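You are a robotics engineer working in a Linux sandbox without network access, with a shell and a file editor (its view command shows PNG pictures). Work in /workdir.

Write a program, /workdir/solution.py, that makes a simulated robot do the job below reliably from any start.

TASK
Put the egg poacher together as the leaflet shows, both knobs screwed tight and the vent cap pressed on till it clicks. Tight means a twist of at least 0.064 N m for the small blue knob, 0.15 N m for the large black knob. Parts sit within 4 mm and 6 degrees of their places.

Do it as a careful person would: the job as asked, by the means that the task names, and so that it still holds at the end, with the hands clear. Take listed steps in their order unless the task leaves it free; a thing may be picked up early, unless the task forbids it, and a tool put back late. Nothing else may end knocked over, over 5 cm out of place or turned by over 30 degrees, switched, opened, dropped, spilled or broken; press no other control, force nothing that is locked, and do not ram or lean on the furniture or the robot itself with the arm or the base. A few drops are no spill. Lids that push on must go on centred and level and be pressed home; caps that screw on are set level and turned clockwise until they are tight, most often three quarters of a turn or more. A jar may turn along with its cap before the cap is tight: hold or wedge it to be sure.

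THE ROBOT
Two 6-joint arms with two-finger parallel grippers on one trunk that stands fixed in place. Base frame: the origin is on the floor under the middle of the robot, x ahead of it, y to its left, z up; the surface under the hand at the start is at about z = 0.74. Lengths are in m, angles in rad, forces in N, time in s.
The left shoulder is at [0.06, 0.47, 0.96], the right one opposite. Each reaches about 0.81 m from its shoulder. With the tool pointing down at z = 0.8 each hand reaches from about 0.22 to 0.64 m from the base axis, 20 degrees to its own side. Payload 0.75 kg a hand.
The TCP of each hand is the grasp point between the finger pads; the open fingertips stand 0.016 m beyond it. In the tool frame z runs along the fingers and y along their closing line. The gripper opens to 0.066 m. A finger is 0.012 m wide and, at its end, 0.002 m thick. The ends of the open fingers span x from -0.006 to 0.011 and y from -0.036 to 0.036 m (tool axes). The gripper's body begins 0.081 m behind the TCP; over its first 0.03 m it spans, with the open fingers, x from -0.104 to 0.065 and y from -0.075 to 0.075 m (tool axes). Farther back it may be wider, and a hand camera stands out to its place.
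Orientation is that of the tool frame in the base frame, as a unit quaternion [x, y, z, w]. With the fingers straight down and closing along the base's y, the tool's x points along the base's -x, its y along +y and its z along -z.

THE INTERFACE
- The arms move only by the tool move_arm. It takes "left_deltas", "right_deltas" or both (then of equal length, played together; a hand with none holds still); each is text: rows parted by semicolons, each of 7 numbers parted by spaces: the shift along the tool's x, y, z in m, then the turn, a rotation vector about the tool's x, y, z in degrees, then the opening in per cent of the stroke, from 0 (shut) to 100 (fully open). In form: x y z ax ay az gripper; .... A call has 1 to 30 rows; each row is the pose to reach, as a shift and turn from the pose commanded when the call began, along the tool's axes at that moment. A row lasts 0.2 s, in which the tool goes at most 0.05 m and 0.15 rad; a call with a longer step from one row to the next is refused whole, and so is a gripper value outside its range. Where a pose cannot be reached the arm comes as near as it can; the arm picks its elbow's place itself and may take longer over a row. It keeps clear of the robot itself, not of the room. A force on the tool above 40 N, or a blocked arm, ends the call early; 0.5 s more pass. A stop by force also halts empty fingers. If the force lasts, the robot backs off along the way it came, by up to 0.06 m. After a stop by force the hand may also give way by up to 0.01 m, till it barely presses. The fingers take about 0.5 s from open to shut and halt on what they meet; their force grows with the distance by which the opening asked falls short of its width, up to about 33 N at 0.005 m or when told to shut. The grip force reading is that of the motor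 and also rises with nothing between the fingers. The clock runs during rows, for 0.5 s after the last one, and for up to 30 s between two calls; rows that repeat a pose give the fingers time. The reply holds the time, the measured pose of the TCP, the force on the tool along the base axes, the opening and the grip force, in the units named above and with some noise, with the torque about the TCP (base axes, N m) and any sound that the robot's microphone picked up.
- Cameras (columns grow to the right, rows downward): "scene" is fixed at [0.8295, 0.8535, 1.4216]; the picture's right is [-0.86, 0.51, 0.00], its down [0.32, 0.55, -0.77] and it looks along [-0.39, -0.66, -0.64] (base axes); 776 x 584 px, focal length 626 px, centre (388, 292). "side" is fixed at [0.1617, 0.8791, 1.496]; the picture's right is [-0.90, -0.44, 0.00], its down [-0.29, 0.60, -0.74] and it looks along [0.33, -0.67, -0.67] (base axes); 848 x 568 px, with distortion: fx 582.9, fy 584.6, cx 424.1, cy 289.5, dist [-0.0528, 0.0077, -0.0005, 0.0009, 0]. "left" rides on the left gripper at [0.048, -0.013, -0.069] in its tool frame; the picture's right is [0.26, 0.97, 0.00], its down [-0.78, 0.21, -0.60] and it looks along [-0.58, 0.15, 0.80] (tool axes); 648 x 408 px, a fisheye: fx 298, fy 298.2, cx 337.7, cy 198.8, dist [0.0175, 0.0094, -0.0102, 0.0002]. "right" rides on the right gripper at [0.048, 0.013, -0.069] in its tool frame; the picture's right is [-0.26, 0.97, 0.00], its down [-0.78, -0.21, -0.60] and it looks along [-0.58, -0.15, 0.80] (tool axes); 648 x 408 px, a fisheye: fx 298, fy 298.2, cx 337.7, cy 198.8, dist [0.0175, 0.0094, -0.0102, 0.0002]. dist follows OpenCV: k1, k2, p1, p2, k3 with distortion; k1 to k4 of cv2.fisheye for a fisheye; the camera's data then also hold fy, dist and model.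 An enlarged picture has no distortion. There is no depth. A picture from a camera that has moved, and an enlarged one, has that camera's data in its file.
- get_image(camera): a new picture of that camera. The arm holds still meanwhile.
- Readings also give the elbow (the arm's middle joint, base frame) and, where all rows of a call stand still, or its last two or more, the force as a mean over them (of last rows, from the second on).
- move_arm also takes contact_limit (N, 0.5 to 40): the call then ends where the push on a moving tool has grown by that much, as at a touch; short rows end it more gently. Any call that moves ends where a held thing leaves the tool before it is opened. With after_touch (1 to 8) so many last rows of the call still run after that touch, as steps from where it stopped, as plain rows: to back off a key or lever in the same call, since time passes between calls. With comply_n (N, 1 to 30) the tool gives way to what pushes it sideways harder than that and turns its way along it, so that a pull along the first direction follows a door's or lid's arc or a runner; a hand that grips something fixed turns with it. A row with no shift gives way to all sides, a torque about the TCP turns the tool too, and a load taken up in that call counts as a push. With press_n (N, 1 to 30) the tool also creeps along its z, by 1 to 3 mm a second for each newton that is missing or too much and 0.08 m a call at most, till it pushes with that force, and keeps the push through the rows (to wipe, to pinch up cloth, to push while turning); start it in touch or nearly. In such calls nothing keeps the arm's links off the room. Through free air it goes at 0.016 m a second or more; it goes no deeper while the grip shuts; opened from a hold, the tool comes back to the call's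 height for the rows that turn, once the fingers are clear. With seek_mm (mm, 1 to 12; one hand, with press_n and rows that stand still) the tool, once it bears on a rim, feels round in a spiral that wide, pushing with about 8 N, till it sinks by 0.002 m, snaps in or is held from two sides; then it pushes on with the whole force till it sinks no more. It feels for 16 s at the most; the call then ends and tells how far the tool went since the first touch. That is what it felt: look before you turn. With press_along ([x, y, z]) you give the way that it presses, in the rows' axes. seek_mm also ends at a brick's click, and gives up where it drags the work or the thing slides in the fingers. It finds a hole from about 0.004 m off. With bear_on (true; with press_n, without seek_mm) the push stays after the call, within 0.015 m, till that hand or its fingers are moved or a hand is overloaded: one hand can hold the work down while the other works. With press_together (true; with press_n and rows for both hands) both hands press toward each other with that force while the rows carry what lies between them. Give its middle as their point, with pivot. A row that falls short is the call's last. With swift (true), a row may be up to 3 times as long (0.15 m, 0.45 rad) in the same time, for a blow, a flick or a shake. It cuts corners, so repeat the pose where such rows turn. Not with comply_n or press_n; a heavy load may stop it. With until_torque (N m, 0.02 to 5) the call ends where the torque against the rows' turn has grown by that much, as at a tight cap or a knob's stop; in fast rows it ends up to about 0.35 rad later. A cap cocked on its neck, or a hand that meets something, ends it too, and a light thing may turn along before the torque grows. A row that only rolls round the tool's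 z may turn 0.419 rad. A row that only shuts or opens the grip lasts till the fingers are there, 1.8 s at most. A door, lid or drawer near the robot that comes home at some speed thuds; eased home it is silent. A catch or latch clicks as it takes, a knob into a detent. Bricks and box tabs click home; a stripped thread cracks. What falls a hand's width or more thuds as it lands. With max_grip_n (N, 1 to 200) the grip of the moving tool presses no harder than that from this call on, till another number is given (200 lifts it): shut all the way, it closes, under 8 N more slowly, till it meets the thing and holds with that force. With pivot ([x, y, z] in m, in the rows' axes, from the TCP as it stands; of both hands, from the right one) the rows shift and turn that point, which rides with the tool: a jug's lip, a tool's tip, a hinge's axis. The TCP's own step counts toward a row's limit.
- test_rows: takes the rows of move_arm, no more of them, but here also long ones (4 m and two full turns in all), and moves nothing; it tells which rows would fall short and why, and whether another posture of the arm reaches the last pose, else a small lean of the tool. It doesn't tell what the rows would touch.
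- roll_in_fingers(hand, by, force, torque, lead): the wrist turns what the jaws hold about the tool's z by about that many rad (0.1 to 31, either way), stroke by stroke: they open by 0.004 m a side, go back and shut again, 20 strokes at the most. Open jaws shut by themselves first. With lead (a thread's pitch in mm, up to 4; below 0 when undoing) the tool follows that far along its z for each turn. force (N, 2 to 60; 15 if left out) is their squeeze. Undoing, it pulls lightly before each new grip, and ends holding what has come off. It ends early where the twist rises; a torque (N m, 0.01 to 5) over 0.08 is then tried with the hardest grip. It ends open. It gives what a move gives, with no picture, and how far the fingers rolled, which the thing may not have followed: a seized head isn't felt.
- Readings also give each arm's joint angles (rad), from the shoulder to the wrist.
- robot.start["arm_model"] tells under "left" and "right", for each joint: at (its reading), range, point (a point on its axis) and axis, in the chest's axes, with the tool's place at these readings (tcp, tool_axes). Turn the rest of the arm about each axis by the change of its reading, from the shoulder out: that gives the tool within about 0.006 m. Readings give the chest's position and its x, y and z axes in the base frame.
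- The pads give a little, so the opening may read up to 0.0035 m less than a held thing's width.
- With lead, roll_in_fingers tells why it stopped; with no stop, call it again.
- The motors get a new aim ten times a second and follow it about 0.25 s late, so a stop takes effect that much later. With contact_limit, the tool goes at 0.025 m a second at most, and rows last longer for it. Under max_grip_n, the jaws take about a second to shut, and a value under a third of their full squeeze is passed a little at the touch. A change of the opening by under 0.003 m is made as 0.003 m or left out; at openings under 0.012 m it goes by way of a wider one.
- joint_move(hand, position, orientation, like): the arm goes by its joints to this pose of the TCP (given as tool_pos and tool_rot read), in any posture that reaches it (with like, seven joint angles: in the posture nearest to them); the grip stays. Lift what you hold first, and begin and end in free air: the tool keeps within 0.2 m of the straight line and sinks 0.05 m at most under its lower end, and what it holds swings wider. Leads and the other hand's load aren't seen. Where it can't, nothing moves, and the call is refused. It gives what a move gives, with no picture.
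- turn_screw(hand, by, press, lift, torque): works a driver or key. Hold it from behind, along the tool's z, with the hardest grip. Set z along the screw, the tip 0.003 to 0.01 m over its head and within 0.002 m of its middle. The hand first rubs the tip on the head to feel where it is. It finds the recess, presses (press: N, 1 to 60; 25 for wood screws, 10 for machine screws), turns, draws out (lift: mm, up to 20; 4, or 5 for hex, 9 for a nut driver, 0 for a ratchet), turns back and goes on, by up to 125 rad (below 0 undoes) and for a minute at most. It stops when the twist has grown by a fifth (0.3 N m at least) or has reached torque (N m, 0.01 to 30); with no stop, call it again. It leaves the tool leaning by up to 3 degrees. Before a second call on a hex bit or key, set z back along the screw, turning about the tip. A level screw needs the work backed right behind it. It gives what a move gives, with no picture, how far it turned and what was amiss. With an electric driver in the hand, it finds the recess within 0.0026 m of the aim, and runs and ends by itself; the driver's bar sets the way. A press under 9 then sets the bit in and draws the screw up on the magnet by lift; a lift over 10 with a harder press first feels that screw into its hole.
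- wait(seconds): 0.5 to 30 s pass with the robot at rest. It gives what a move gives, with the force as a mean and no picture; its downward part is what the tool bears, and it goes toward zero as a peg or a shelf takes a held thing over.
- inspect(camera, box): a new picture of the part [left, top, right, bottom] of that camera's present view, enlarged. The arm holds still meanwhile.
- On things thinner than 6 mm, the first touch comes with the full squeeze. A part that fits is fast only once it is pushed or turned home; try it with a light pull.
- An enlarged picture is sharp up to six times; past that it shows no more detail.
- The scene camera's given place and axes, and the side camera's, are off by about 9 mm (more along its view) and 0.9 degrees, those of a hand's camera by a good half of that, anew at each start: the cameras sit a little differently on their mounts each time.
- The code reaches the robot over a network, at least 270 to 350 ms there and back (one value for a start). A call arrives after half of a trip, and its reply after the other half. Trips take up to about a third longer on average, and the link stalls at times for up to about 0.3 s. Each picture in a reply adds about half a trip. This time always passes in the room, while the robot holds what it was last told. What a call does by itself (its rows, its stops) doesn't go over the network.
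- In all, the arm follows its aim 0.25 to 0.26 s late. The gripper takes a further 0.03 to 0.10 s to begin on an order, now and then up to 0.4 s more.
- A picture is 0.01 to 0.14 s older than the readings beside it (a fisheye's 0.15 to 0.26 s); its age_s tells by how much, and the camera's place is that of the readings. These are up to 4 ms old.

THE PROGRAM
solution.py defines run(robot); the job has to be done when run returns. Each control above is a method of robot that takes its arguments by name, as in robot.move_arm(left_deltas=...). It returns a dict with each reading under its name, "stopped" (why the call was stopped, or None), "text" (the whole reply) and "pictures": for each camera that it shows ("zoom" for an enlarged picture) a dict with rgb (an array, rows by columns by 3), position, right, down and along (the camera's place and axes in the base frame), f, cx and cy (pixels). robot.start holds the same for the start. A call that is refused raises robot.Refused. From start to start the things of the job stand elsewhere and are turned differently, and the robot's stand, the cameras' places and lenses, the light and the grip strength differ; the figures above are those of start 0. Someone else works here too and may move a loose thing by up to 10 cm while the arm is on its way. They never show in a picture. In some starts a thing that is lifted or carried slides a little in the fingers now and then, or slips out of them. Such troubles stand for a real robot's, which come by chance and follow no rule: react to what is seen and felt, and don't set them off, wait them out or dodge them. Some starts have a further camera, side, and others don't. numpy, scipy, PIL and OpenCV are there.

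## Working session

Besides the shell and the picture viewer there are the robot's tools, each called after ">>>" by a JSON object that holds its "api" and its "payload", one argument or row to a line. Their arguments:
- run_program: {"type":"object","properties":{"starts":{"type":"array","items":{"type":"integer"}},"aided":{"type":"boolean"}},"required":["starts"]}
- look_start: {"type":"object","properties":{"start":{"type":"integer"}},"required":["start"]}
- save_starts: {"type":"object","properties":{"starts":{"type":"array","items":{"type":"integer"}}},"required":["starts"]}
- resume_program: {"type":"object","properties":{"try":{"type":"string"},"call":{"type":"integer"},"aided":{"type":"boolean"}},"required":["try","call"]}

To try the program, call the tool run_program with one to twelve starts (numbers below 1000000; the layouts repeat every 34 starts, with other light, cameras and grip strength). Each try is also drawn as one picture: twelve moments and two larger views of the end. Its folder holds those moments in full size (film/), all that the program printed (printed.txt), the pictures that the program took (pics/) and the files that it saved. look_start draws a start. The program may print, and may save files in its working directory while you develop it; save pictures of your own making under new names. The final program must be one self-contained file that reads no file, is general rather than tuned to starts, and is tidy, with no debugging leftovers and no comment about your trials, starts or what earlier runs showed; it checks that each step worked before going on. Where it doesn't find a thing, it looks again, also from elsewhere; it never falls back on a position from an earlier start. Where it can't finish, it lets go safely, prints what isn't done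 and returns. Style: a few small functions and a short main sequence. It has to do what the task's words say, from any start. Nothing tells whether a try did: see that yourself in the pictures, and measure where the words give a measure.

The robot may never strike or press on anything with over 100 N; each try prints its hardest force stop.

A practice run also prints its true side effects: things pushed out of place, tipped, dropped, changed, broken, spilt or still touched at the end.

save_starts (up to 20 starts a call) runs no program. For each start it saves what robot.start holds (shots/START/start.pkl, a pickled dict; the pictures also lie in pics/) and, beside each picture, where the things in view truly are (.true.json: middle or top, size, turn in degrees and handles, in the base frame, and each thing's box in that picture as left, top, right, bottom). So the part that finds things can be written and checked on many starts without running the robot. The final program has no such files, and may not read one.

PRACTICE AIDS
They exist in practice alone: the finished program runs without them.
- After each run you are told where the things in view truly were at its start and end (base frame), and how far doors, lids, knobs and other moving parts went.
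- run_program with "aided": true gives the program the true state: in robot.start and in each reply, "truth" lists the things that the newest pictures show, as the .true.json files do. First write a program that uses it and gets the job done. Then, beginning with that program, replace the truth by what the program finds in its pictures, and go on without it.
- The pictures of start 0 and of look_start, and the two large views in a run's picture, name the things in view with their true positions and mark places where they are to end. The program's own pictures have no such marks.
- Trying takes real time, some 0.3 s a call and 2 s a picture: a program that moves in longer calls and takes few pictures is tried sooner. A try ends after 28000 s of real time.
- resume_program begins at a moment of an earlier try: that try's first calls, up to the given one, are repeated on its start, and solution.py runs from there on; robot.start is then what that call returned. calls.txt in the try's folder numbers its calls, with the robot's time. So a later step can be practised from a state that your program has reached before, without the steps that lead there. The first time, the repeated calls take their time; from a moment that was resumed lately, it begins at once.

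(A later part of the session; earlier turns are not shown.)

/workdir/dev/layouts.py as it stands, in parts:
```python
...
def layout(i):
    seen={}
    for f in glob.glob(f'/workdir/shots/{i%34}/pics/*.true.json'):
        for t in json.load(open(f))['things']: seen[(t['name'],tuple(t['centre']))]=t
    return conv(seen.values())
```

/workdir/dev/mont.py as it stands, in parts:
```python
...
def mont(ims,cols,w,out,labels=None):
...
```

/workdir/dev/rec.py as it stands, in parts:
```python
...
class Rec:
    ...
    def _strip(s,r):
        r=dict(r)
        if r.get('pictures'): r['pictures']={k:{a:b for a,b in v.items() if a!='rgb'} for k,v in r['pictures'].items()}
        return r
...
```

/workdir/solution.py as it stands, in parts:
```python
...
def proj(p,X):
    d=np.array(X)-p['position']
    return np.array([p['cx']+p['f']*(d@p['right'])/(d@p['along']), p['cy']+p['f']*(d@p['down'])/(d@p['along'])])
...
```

View /tmp/a.png

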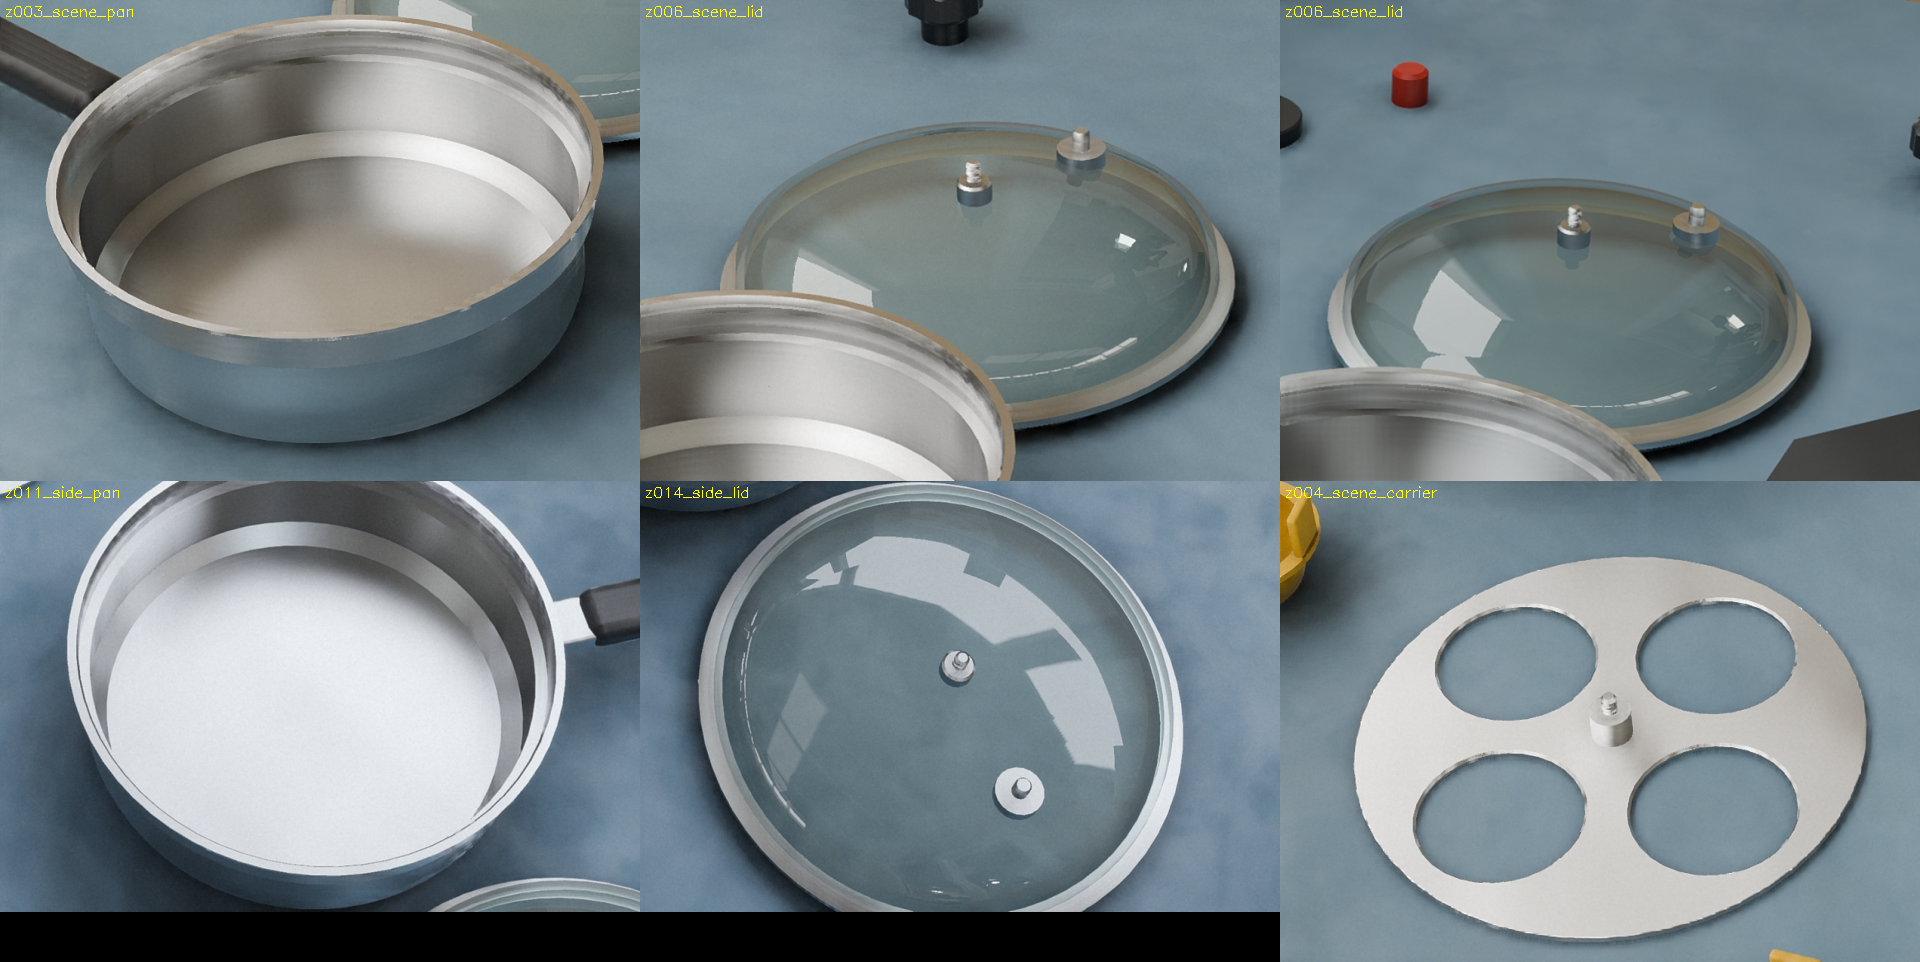

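```bash
cd /workdir; cat > dev/vis0.py <<'E'
import numpy as np, cv2, pickle, glob
from scipy.spatial.transform import Rotation as Ro
from scipy.optimize import least_squares
from scipy.ndimage import map_coordinates
def rot(v): return Ro.from_rotvec(v).as_matrix()
def rvec(R): return Ro.from_matrix(R).as_rotvec()
class View:
    def __init__(s,p,rgb=None):
        s.p=p; s.rgb=p['rgb'] if rgb is None else rgb
        s.img=cv2.GaussianBlur(s.rgb.astype(np.float32),(0,0),0.7)
        s.R=Ro.from_matrix(np.array([p['right'],p['down'],p['along']]).T).as_matrix(); s.t=np.array(p['position'],float)
        s.f=np.array([p['f'],p.get('fy',p['f'])]); s.c=np.array([p['cx'],p['cy']]); s.model=p.get('model'); s.k=p.get('dist')
    def pix(s,C):
        if s.model=='fisheye':
            r=np.hypot(C[...,0],C[...,1])+1e-12; th=np.arctan2(r,C[...,2]); k=s.k; t2=th*th
            xy=C[...,:2]*(th*(1+t2*(k[0]+t2*(k[1]+t2*(k[2]+t2*k[3]))))/r)[...,None]
        else:
            xy=C[...,:2]/C[...,2:]
            if s.model=='radial':
                k=s.k; x,y=xy[...,0],xy[...,1]; r2=x*x+y*y; g=1+r2*(k[0]+r2*(k[1]+r2*k[4]))
                xy=np.stack([x*g+2*k[2]*x*y+k[3]*(r2+2*x*x),y*g+k[2]*(r2+2*y*y)+2*k[3]*x*y],-1)
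        return xy*s.f+s.c-0.5
    def proj(s,X,d=None):
        R,t=(s.R,s.t) if d is None else (rot(d[3:])@s.R,s.t+d[:3])
        return s.pix((X-t)@R)
    def sample(s,uv):
        sh=uv.shape[:-1]; m=uv.reshape(-1,2).astype(np.float32)
        n=len(m); W=1024; pad=(-n)%W
        m=np.vstack([m,np.zeros((pad,2),np.float32)]).reshape(-1,W,2)
        return cv2.remap(s.img,m,None,cv2.INTER_LINEAR,borderMode=cv2.BORDER_REPLICATE).reshape(-1,3)[:n].reshape(*sh,3)
def circle(c,r,n=120,a0=0,a1=2*np.pi):
    a=np.linspace(a0,a1,n,endpoint=False); o=np.stack([np.cos(a),np.sin(a),0*a],1)
    return np.array(c)+r*o,np.stack([-np.sin(a),np.cos(a),0*a],1)
def edges(v,X,T,d,L):
    u=v.proj(X,d); t=v.proj(X+1e-4*T,d)-u; t/=np.linalg.norm(t,axis=1)[:,None]+1e-12; n=np.stack([-t[:,1],t[:,0]],1)
    st=max(0.5,L/30); o=np.arange(-L,L+1e-6,st)
    P=np.mean([v.sample(u[:,None]+o[None,:,None]*n[:,None]+k*t[:,None]) for k in (-1.5,0,1.5)],0)
    G=np.linalg.norm(np.gradient(P,st,axis=1),axis=2)
    pk=(G[:,1:-1]>=G[:,:-2])&(G[:,1:-1]>G[:,2:])
    S=np.where(pk,np.minimum(G[:,1:-1],25)*np.exp(-0.5*(o[1:-1]/(0.6*L))**2),0); i=S.argmax(1)+1; r=np.arange(len(u))
    a,b,c=G[r,i-1],G[r,i],G[r,i+1]; off=o[i]+st*np.clip(0.5*(a-c)/(a-2*b+c-1e-9),-.5,.5)
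    h,w=v.rgb.shape[:2]; ok=(u[:,0]>3)&(u[:,0]<w-4)&(u[:,1]>3)&(u[:,1]<h-4)&(S.max(1)>1.5)
    ok&=v.sample(u[:,None]+np.array([-4,4])[None,:,None]*n[:,None]).max(2).min(1)>getattr(v,'dark',0)
    return u+off[:,None]*n,n,ok
def fit(v,X,T,sig,Ls=(30,15,8,4,3),d=None):
    d=np.zeros(6) if d is None else d.copy()
    for L in Ls:
        for _ in range(2):
            e,n,ok=edges(v,X,T,d,L); sc=max(0.5,L/6)
            for it in range(5):
                r=((v.proj(X,d)-e)*n).sum(1)[ok]
                Jm=np.stack([(((v.proj(X,d+1e-6*np.eye(6)[k])-e)*n).sum(1)[ok]-r)/1e-6 for k in range(6)],1)
                w=1/(1+(r/sc)**2)**2/sc**2
                H=Jm.T@(w[:,None]*Jm)+np.diag(1/sig**2)
                d-=np.linalg.solve(H,Jm.T@(w*r)+d/sig**2)
    v.H=H
    return d,(np.abs(r)<1).sum(),np.median(np.abs(r))
def draw(v,X,d=None,im=None,col=(0,0,255),s=1):
    if im is None: im=cv2.resize(v.rgb[:,:,::-1],None,fx=s,fy=s,interpolation=cv2.INTER_CUBIC)
    for u in v.proj(X,d):
        x,y=int(round((u[0]+.5)*s-.5)),int(round((u[1]+.5)*s-.5))
        if 0<=x<im.shape[1] and 0<=y<im.shape[0]: im[y:y+2,x:x+2]=col
    return im
def load(run,pat):
    L=pickle.load(open(f'{run}/log.pkl','rb')); by={r.get('n'):(i,r) for i,(a,k,r) in enumerate(L)}; out=[]
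    for f in sorted(glob.glob(f'{run}/{pat}')):
        n=int(f.split('/')[-1][1:4]); i,r=by[n]; cam,p=list(r['pictures'].items())[0]
        v=View(p,cv2.imread(f)[:,:,::-1].copy()); v.name=f; v.cam=cam; v.n=n
        v.reading=next(x[2] for x in L[i::-1] if 'left_tool_pos' in x[2]); out.append(v)
    return out
E
cat > /tmp/a.py <<'E'
import sys; sys.path.insert(0,'/workdir/dev')
from vis0 import *; from layouts import *; from mont import mont
from scipy.ndimage import maximum_filter
np.set_printoptions(precision=1,suppress=True,linewidth=200)
def coarse(v,X,T):
    best=None
    for dx in np.arange(-.04,.041,.002):
        for dy in np.arange(-.04,.041,.002):
            d=np.array([dx,dy,0,0,0,0]); u=v.proj(X,d); t=v.proj(X+1e-4*T,d)-u; t/=np.linalg.norm(t,axis=1)[:,None]; n=np.stack([-t[:,1],t[:,0]],1)
            s=np.minimum(np.linalg.norm(v.sample(u+3*n)-v.sample(u-3*n),axis=1),40).mean()
            if best is None or s>best[0]: best=(s,d)
    return best[1]
def cat(cs): return np.vstack([c[0] for c in cs]),np.vstack([c[1] for c in cs])
if __name__=='__main__':
  ims=[]
  for kind in ('carrier','pan','lid'):
    V=[]
    for s in (8,13,24,2):
        lay={n:(c,y) for n,c,y in layout(s)}; c,y=lay[kind]
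        for v in load(f'runs/006_start{s}',f'z*_{kind}.png'):
            C=lambda z,o=(0,0):[c[0]+o[0],c[1]+o[1],0.74+z]
            if kind=='carrier': X,T=cat([circle(C(.003),.098)]+[circle(C(.003,.0555*np.array([np.cos(y+a),np.sin(y+a)])),.031,40) for a in np.radians([45,135,225,315])])
            if kind=='pan': X,T=cat([circle(C(.062),.104),circle(C(.062),.1005)])
            if kind=='lid': X,T=cat([circle(C(.011),.104),circle(C(.053),.007,20),circle(C(.062),.003,12),circle(C(.048,.055*np.array([np.cos(y),np.sin(y)])),.010,20)])
            d=coarse(v,X,T); d,n,m=fit(v,X,T,np.array([.05,.05,.02,.02,.02,.02]),(8,5,3),d)
            print(kind,s,v.name[-18:],d[:3]*1000,np.degrees(d[3:]),n,len(X),round(m,2))
            if len(V)<4: ims.append(draw(v,X,d))
            V.append(v)
  mont(ims,4,480,'/tmp/a.png')
E
cp /tmp/a.py dev/geo1.py; python3 dev/geo1.py
```

```text
carrier 8 _scene_carrier.png [ 4.6 -6.5 -3.1] [-0.6  0.3 -0.5] 167 280 0.58
carrier 8 2_side_carrier.png [ 3.  -3.3 -0.7] [ 0.1  0.  -0.1] 203 280 0.31
carrier 13 _scene_carrier.png [ -0.8 -12.9  12.2] [0.2 0.6 0.3] 92 280 0.42
carrier 13 2_side_carrier.png [-10.6 -13.1  -8.4] [-0.2 -0.   0.4] 191 280 0.35
carrier 24 _scene_carrier.png [ 8.6 -1.5  5.3] [-0.5  0.4 -0.9] 190 280 0.44
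carrier 24 2_side_carrier.png [ 2.6 -1.1 -2.2] [-0.3  0.1 -0.2] 182 280 0.36
carrier 2 _scene_carrier.png [ 0.1 -2.4 -0.6] [0.2 0.1 0.5] 197 280 0.44
carrier 2 2_side_carrier.png [51.2 20.3 13.5] [-0.4  0.8 -1.1] 95 280 0.58
pan 8 z003_scene_pan.png [ 0.  -7.7 -8.2] [-0.8  0.2 -0. ] 195 240 0.24
pan 8 /z011_side_pan.png [ 5.4 -1.1 -2.9] [ 0.   0.1 -0. ] 232 240 0.29
pan 13 z003_scene_pan.png [ -1.5 -16.4  -9.2] [-0.5  0.  -0.1] 108 240 0.1
pan 13 /z011_side_pan.png [ -5.7  -6.5 -10.1] [-0.2  0.  -0.1] 190 240 0.22
pan 24 z003_scene_pan.png [  5.5  -7.  -17.4] [-1.3  0.5  0. ] 152 240 0.61
pan 24 /z011_side_pan.png [ 5.  -1.2 -1.5] [-0.3  0.2 -0. ] 157 240 0.3
pan 2 z003_scene_pan.png [ 0.3  7.4 -3.2] [-0.1 -0.3  0. ] 167 240 0.54
pan 2 /z011_side_pan.png [ 15.1 -28.7   8.2] [ 0.2  0.2 -0. ] 119 240 0.32
lid 8 z006_scene_lid.png [-23.5 -31.9 -13.3] [-0.3 -0.5  1. ] 84 172 0.62
lid 8 /z014_side_lid.png [9.4 4.  0.6] [-0.2  0.3 -0.2] 128 172 0.24
lid 13 z006_scene_lid.png [ -3.5 -31.9  -1.7] [-0.1  0.1  0.2] 76 172 0.86
lid 13 /z014_side_lid.png [ 4.9 -0.5 -8.8] [-0.2 -0.  -0.7] 130 172 0.25
lid 24 z006_scene_lid.png [ 10.4 -12.4  12.7] [-0.   0.6 -0.7] 104 172 0.4
lid 24 /z014_side_lid.png [-5.  18.2 -4.8] [-0.9 -0.2 -1. ] 110 172 0.32
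lid 2 z006_scene_lid.png [15.8  3.   6.2] [ 0.3  0.2 -0.4] 92 172 0.29
lid 2 /z014_side_lid.png [  9.1 -33.8   7.5] [0.  0.4 0.3] 76 172 0.59
```

View /tmp/a.png

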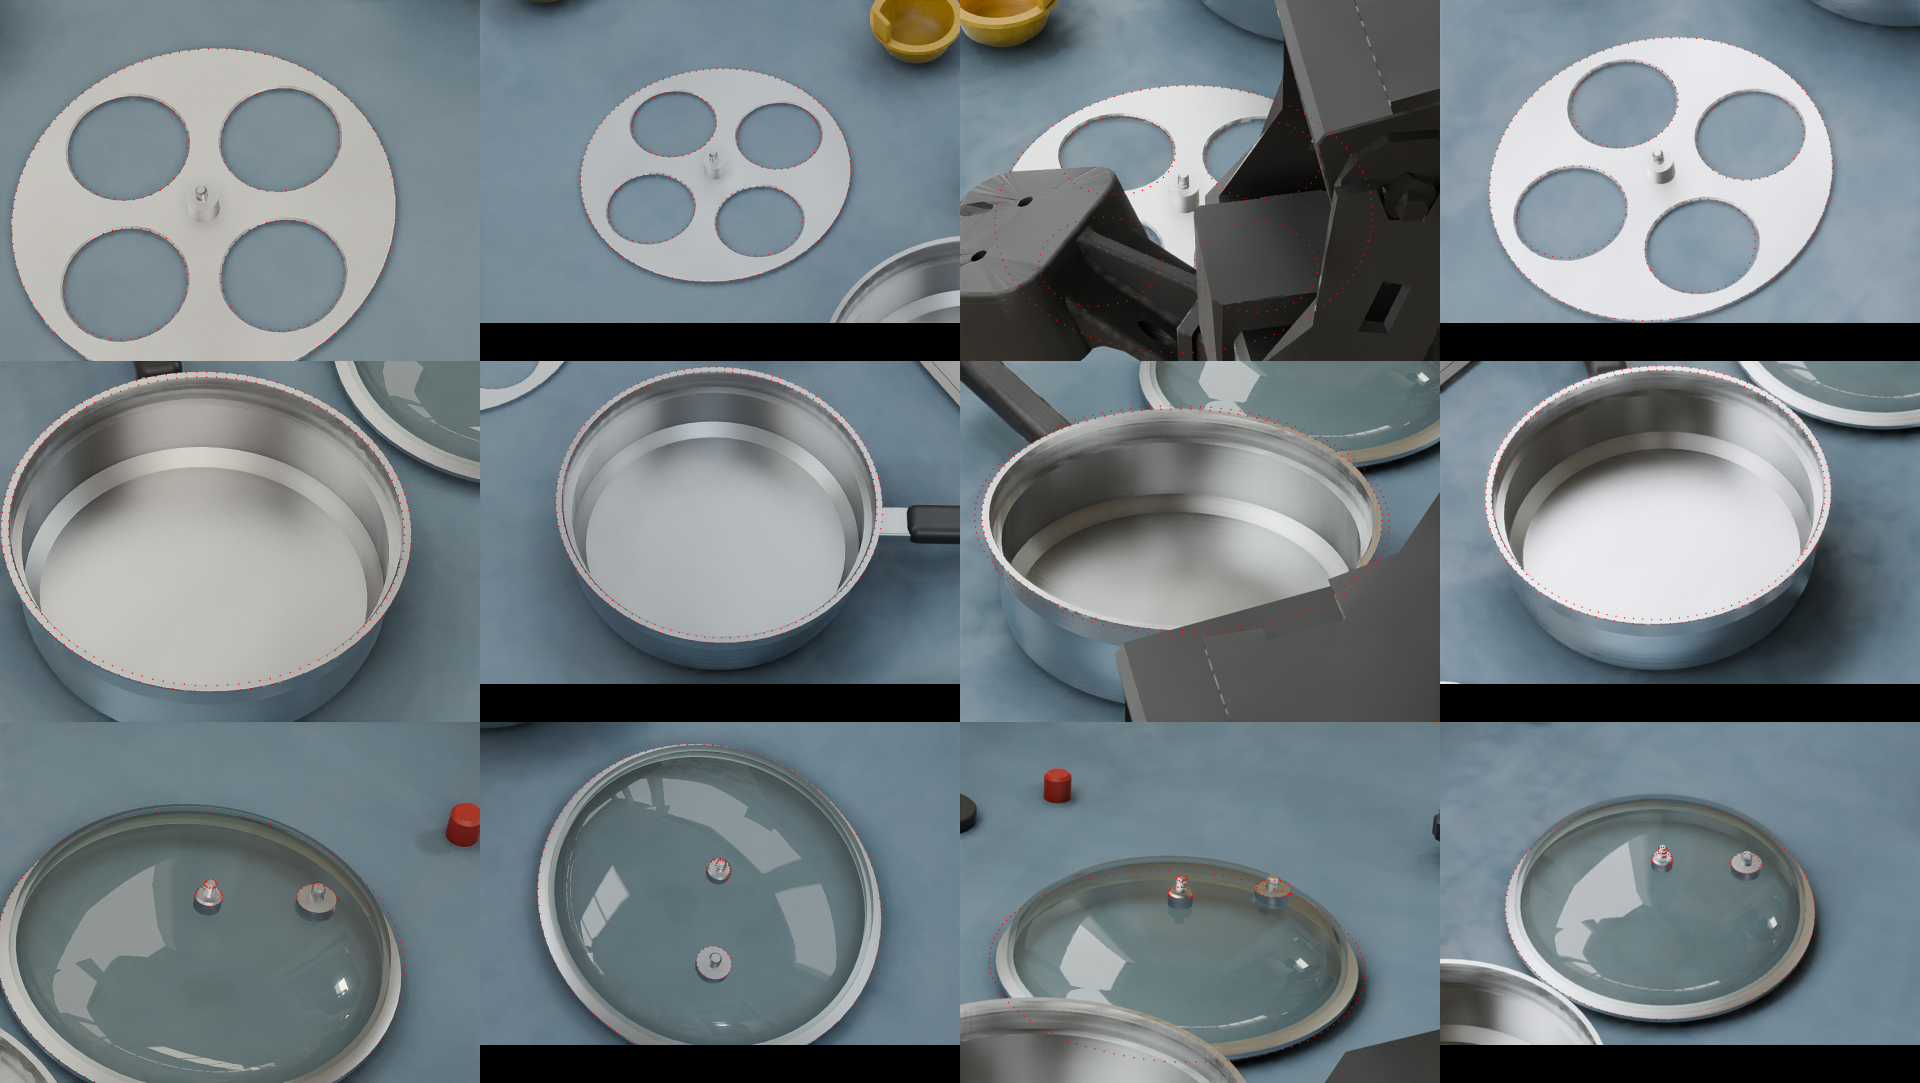

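```bash
cd /workdir; cat > dev/geo2.py <<'E'
import sys; sys.path.insert(0,'/workdir/dev')
from vis0 import *; from layouts import *; from mont import mont
from geo1 import coarse,cat
np.set_printoptions(precision=2,suppress=True,linewidth=200)
def build(rings,c,y,eye):
    out=[]
    for (ox,oy,z,r,n,side) in rings:
        o=np.array([c[0]+ox*np.cos(y)-oy*np.sin(y),c[1]+ox*np.sin(y)+oy*np.cos(y),0.74+z])
        az=np.arctan2(eye[1]-o[1],eye[0]-o[0])
        a0,a1={'all':(0,2*np.pi),'near':(az-1.45,az+1.45),'far':(az+np.pi-1.45,az+np.pi+1.45),'front':(az-1.9,az+1.9)}[side]
        out.append(circle(o,r,n,a0,a1))
    return cat(out)
def joint(V,model,g,gs,Ls=(6,4,3,2,2),sig=np.array([.05,.05,.02,.02,.02,.02])):
    g=np.array(g,float); g0=g.copy(); gs=np.array(gs,float)
    for L in Ls:
        E=[edges(v,*build(model(g),v.c0,v.y0,v.t),v.d,L*getattr(v,'ls',1)) for v in V]
        def res(x):
            gg=x[:len(g)]; out=[(gg-g0)/gs]
            for k,(v,(e,n,ok)) in enumerate(zip(V,E)):
                d=x[len(g)+6*k:len(g)+6*k+6]; X,T=build(model(gg),v.c0,v.y0,v.t)
                r=((v.proj(X,d)-e)*n).sum(1)[ok]/max(.5,L/6)
                out+=[np.sign(r)*np.sqrt(np.log1p(r*r)),d/getattr(v,'sig',sig)]
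            return np.concatenate(out)
        x=least_squares(res,np.r_[g,np.concatenate([v.d for v in V])],x_scale=1e-3,max_nfev=12).x
        g=x[:len(g)]
        for k,v in enumerate(V): v.d=x[len(g)+6*k:len(g)+6*k+6]
    return g
def views(kind,sel,model,g):
    V=[]
    for s,cam in sel:
        lay={}
        for n,c,y in layout(s): lay.setdefault(n,(c,y))
        v=load(f'runs/006_start{s}',f'z*_{cam}_{kind}.png')[0]; v.c0,v.y0=lay[kind]
        X,T=build(model(g),v.c0,v.y0,v.t); v.d=coarse(v,X,T)
        v.d=fit(v,X,T,np.array([.05,.05,.02,.02,.02,.02]),(8,5,3),v.d)[0]; V.append(v)
    return V
def crop(v,X,im,w=200):
    u=v.proj(X,v.d).mean(0).astype(int); h=int(w*.75)
    im=cv2.copyMakeBorder(im,w,w,w,w,0); return im[u[1]+w-h:u[1]+w+h,u[0]:u[0]+2*w]
if __name__=='__main__':
  ims=[]
  def carrier(g):
    t,hr,hd,br,bz,sr=g; H=[(hd*np.cos(a),hd*np.sin(a)) for a in np.radians([45,135,225,315])]
    return [(0,0,t,.098,60,'far'),(0,0,0,.098,60,'near')]+[(x,y,t,hr,20,'near') for x,y in H]+[(x,y,0,hr,20,'far') for x,y in H]+[(0,0,bz,br,20,'all'),(0,0,t,br,10,'near'),(0,0,.023,sr,12,'all')]
  def pan(g):
    ri,lr,lz,br,oz,r2,z2=g
    return [(0,0,.062,.104,120,'all'),(0,0,.062,ri,120,'all'),(0,0,lz,lr,50,'far'),(0,0,0,br,50,'near'),(0,0,oz,.104,40,'near'),(0,0,z2,r2,50,'far')]
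  def lid(g):
    fz,br,bz,sr,vd,vr,vz,sz,s2=g
    return [(0,0,fz,.104,120,'front'),(0,0,bz,br,24,'all'),(0,0,.062,sr,12,'all'),(vd,0,vz,vr,24,'all'),(vd,0,sz,s2,12,'all')]
  def cup(g):
    z,ri,z0=g
    return [(0,0,z,.035,80,'all'),(0,0,z,ri,80,'all'),(0,0,z0,.035,30,'near')]
  def collar(g): return [(0,0,.008,g[0],30,'far'),(0,0,0,g[0],30,'near'),(0,0,.008,g[1],30,'all')]
  for kind,model,g,sel in (('carrier',carrier,[.0025,.0305,.055,.008,.015,.003],[(8,'scene'),(8,'side'),(13,'side'),(24,'scene'),(24,'side'),(2,'scene')]),
        ('pan',pan,[.1005,.096,.047,.092,.05,.1005,.049],[(8,'scene'),(8,'side'),(13,'side'),(24,'scene'),(24,'side'),(2,'scene')]),
        ('lid',lid,[.011,.007,.053,.003,.055,.01,.048,.056,.003],[(8,'scene'),(8,'side'),(13,'side'),(24,'scene'),(24,'side'),(2,'scene')]),
        ('collar',collar,[.025,.0075],[(8,'side'),(13,'scene'),(24,'side'),(2,'scene')])):
    V=views(kind,sel,model,g); g=joint(V,model,g,[.003]*len(g),Ls=(8,6,4,3,2,2)); print(kind,g*1000)
    for v in (V[0],V[-2],V[-1]) if kind!='collar' else ():
        X,T=build(model(g),v.c0,v.y0,v.t); ims.append(draw(v,X,v.d))
  mont(ims,3,640,'/tmp/a.png')
E
time python3 dev/geo2.py
```

```text
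carrier [ 2.42 32.2  56.22  7.96 14.65  2.05]
pan [100.18  95.26  50.31  91.08  50.82 101.69  47.37]
lid [10.48  6.77 54.28  3.09 55.96  9.98 48.65 56.69  2.64]
collar [23.58  7.03]
real	0m21.470s
user	0m35.990s
sys	0m0.164s
```

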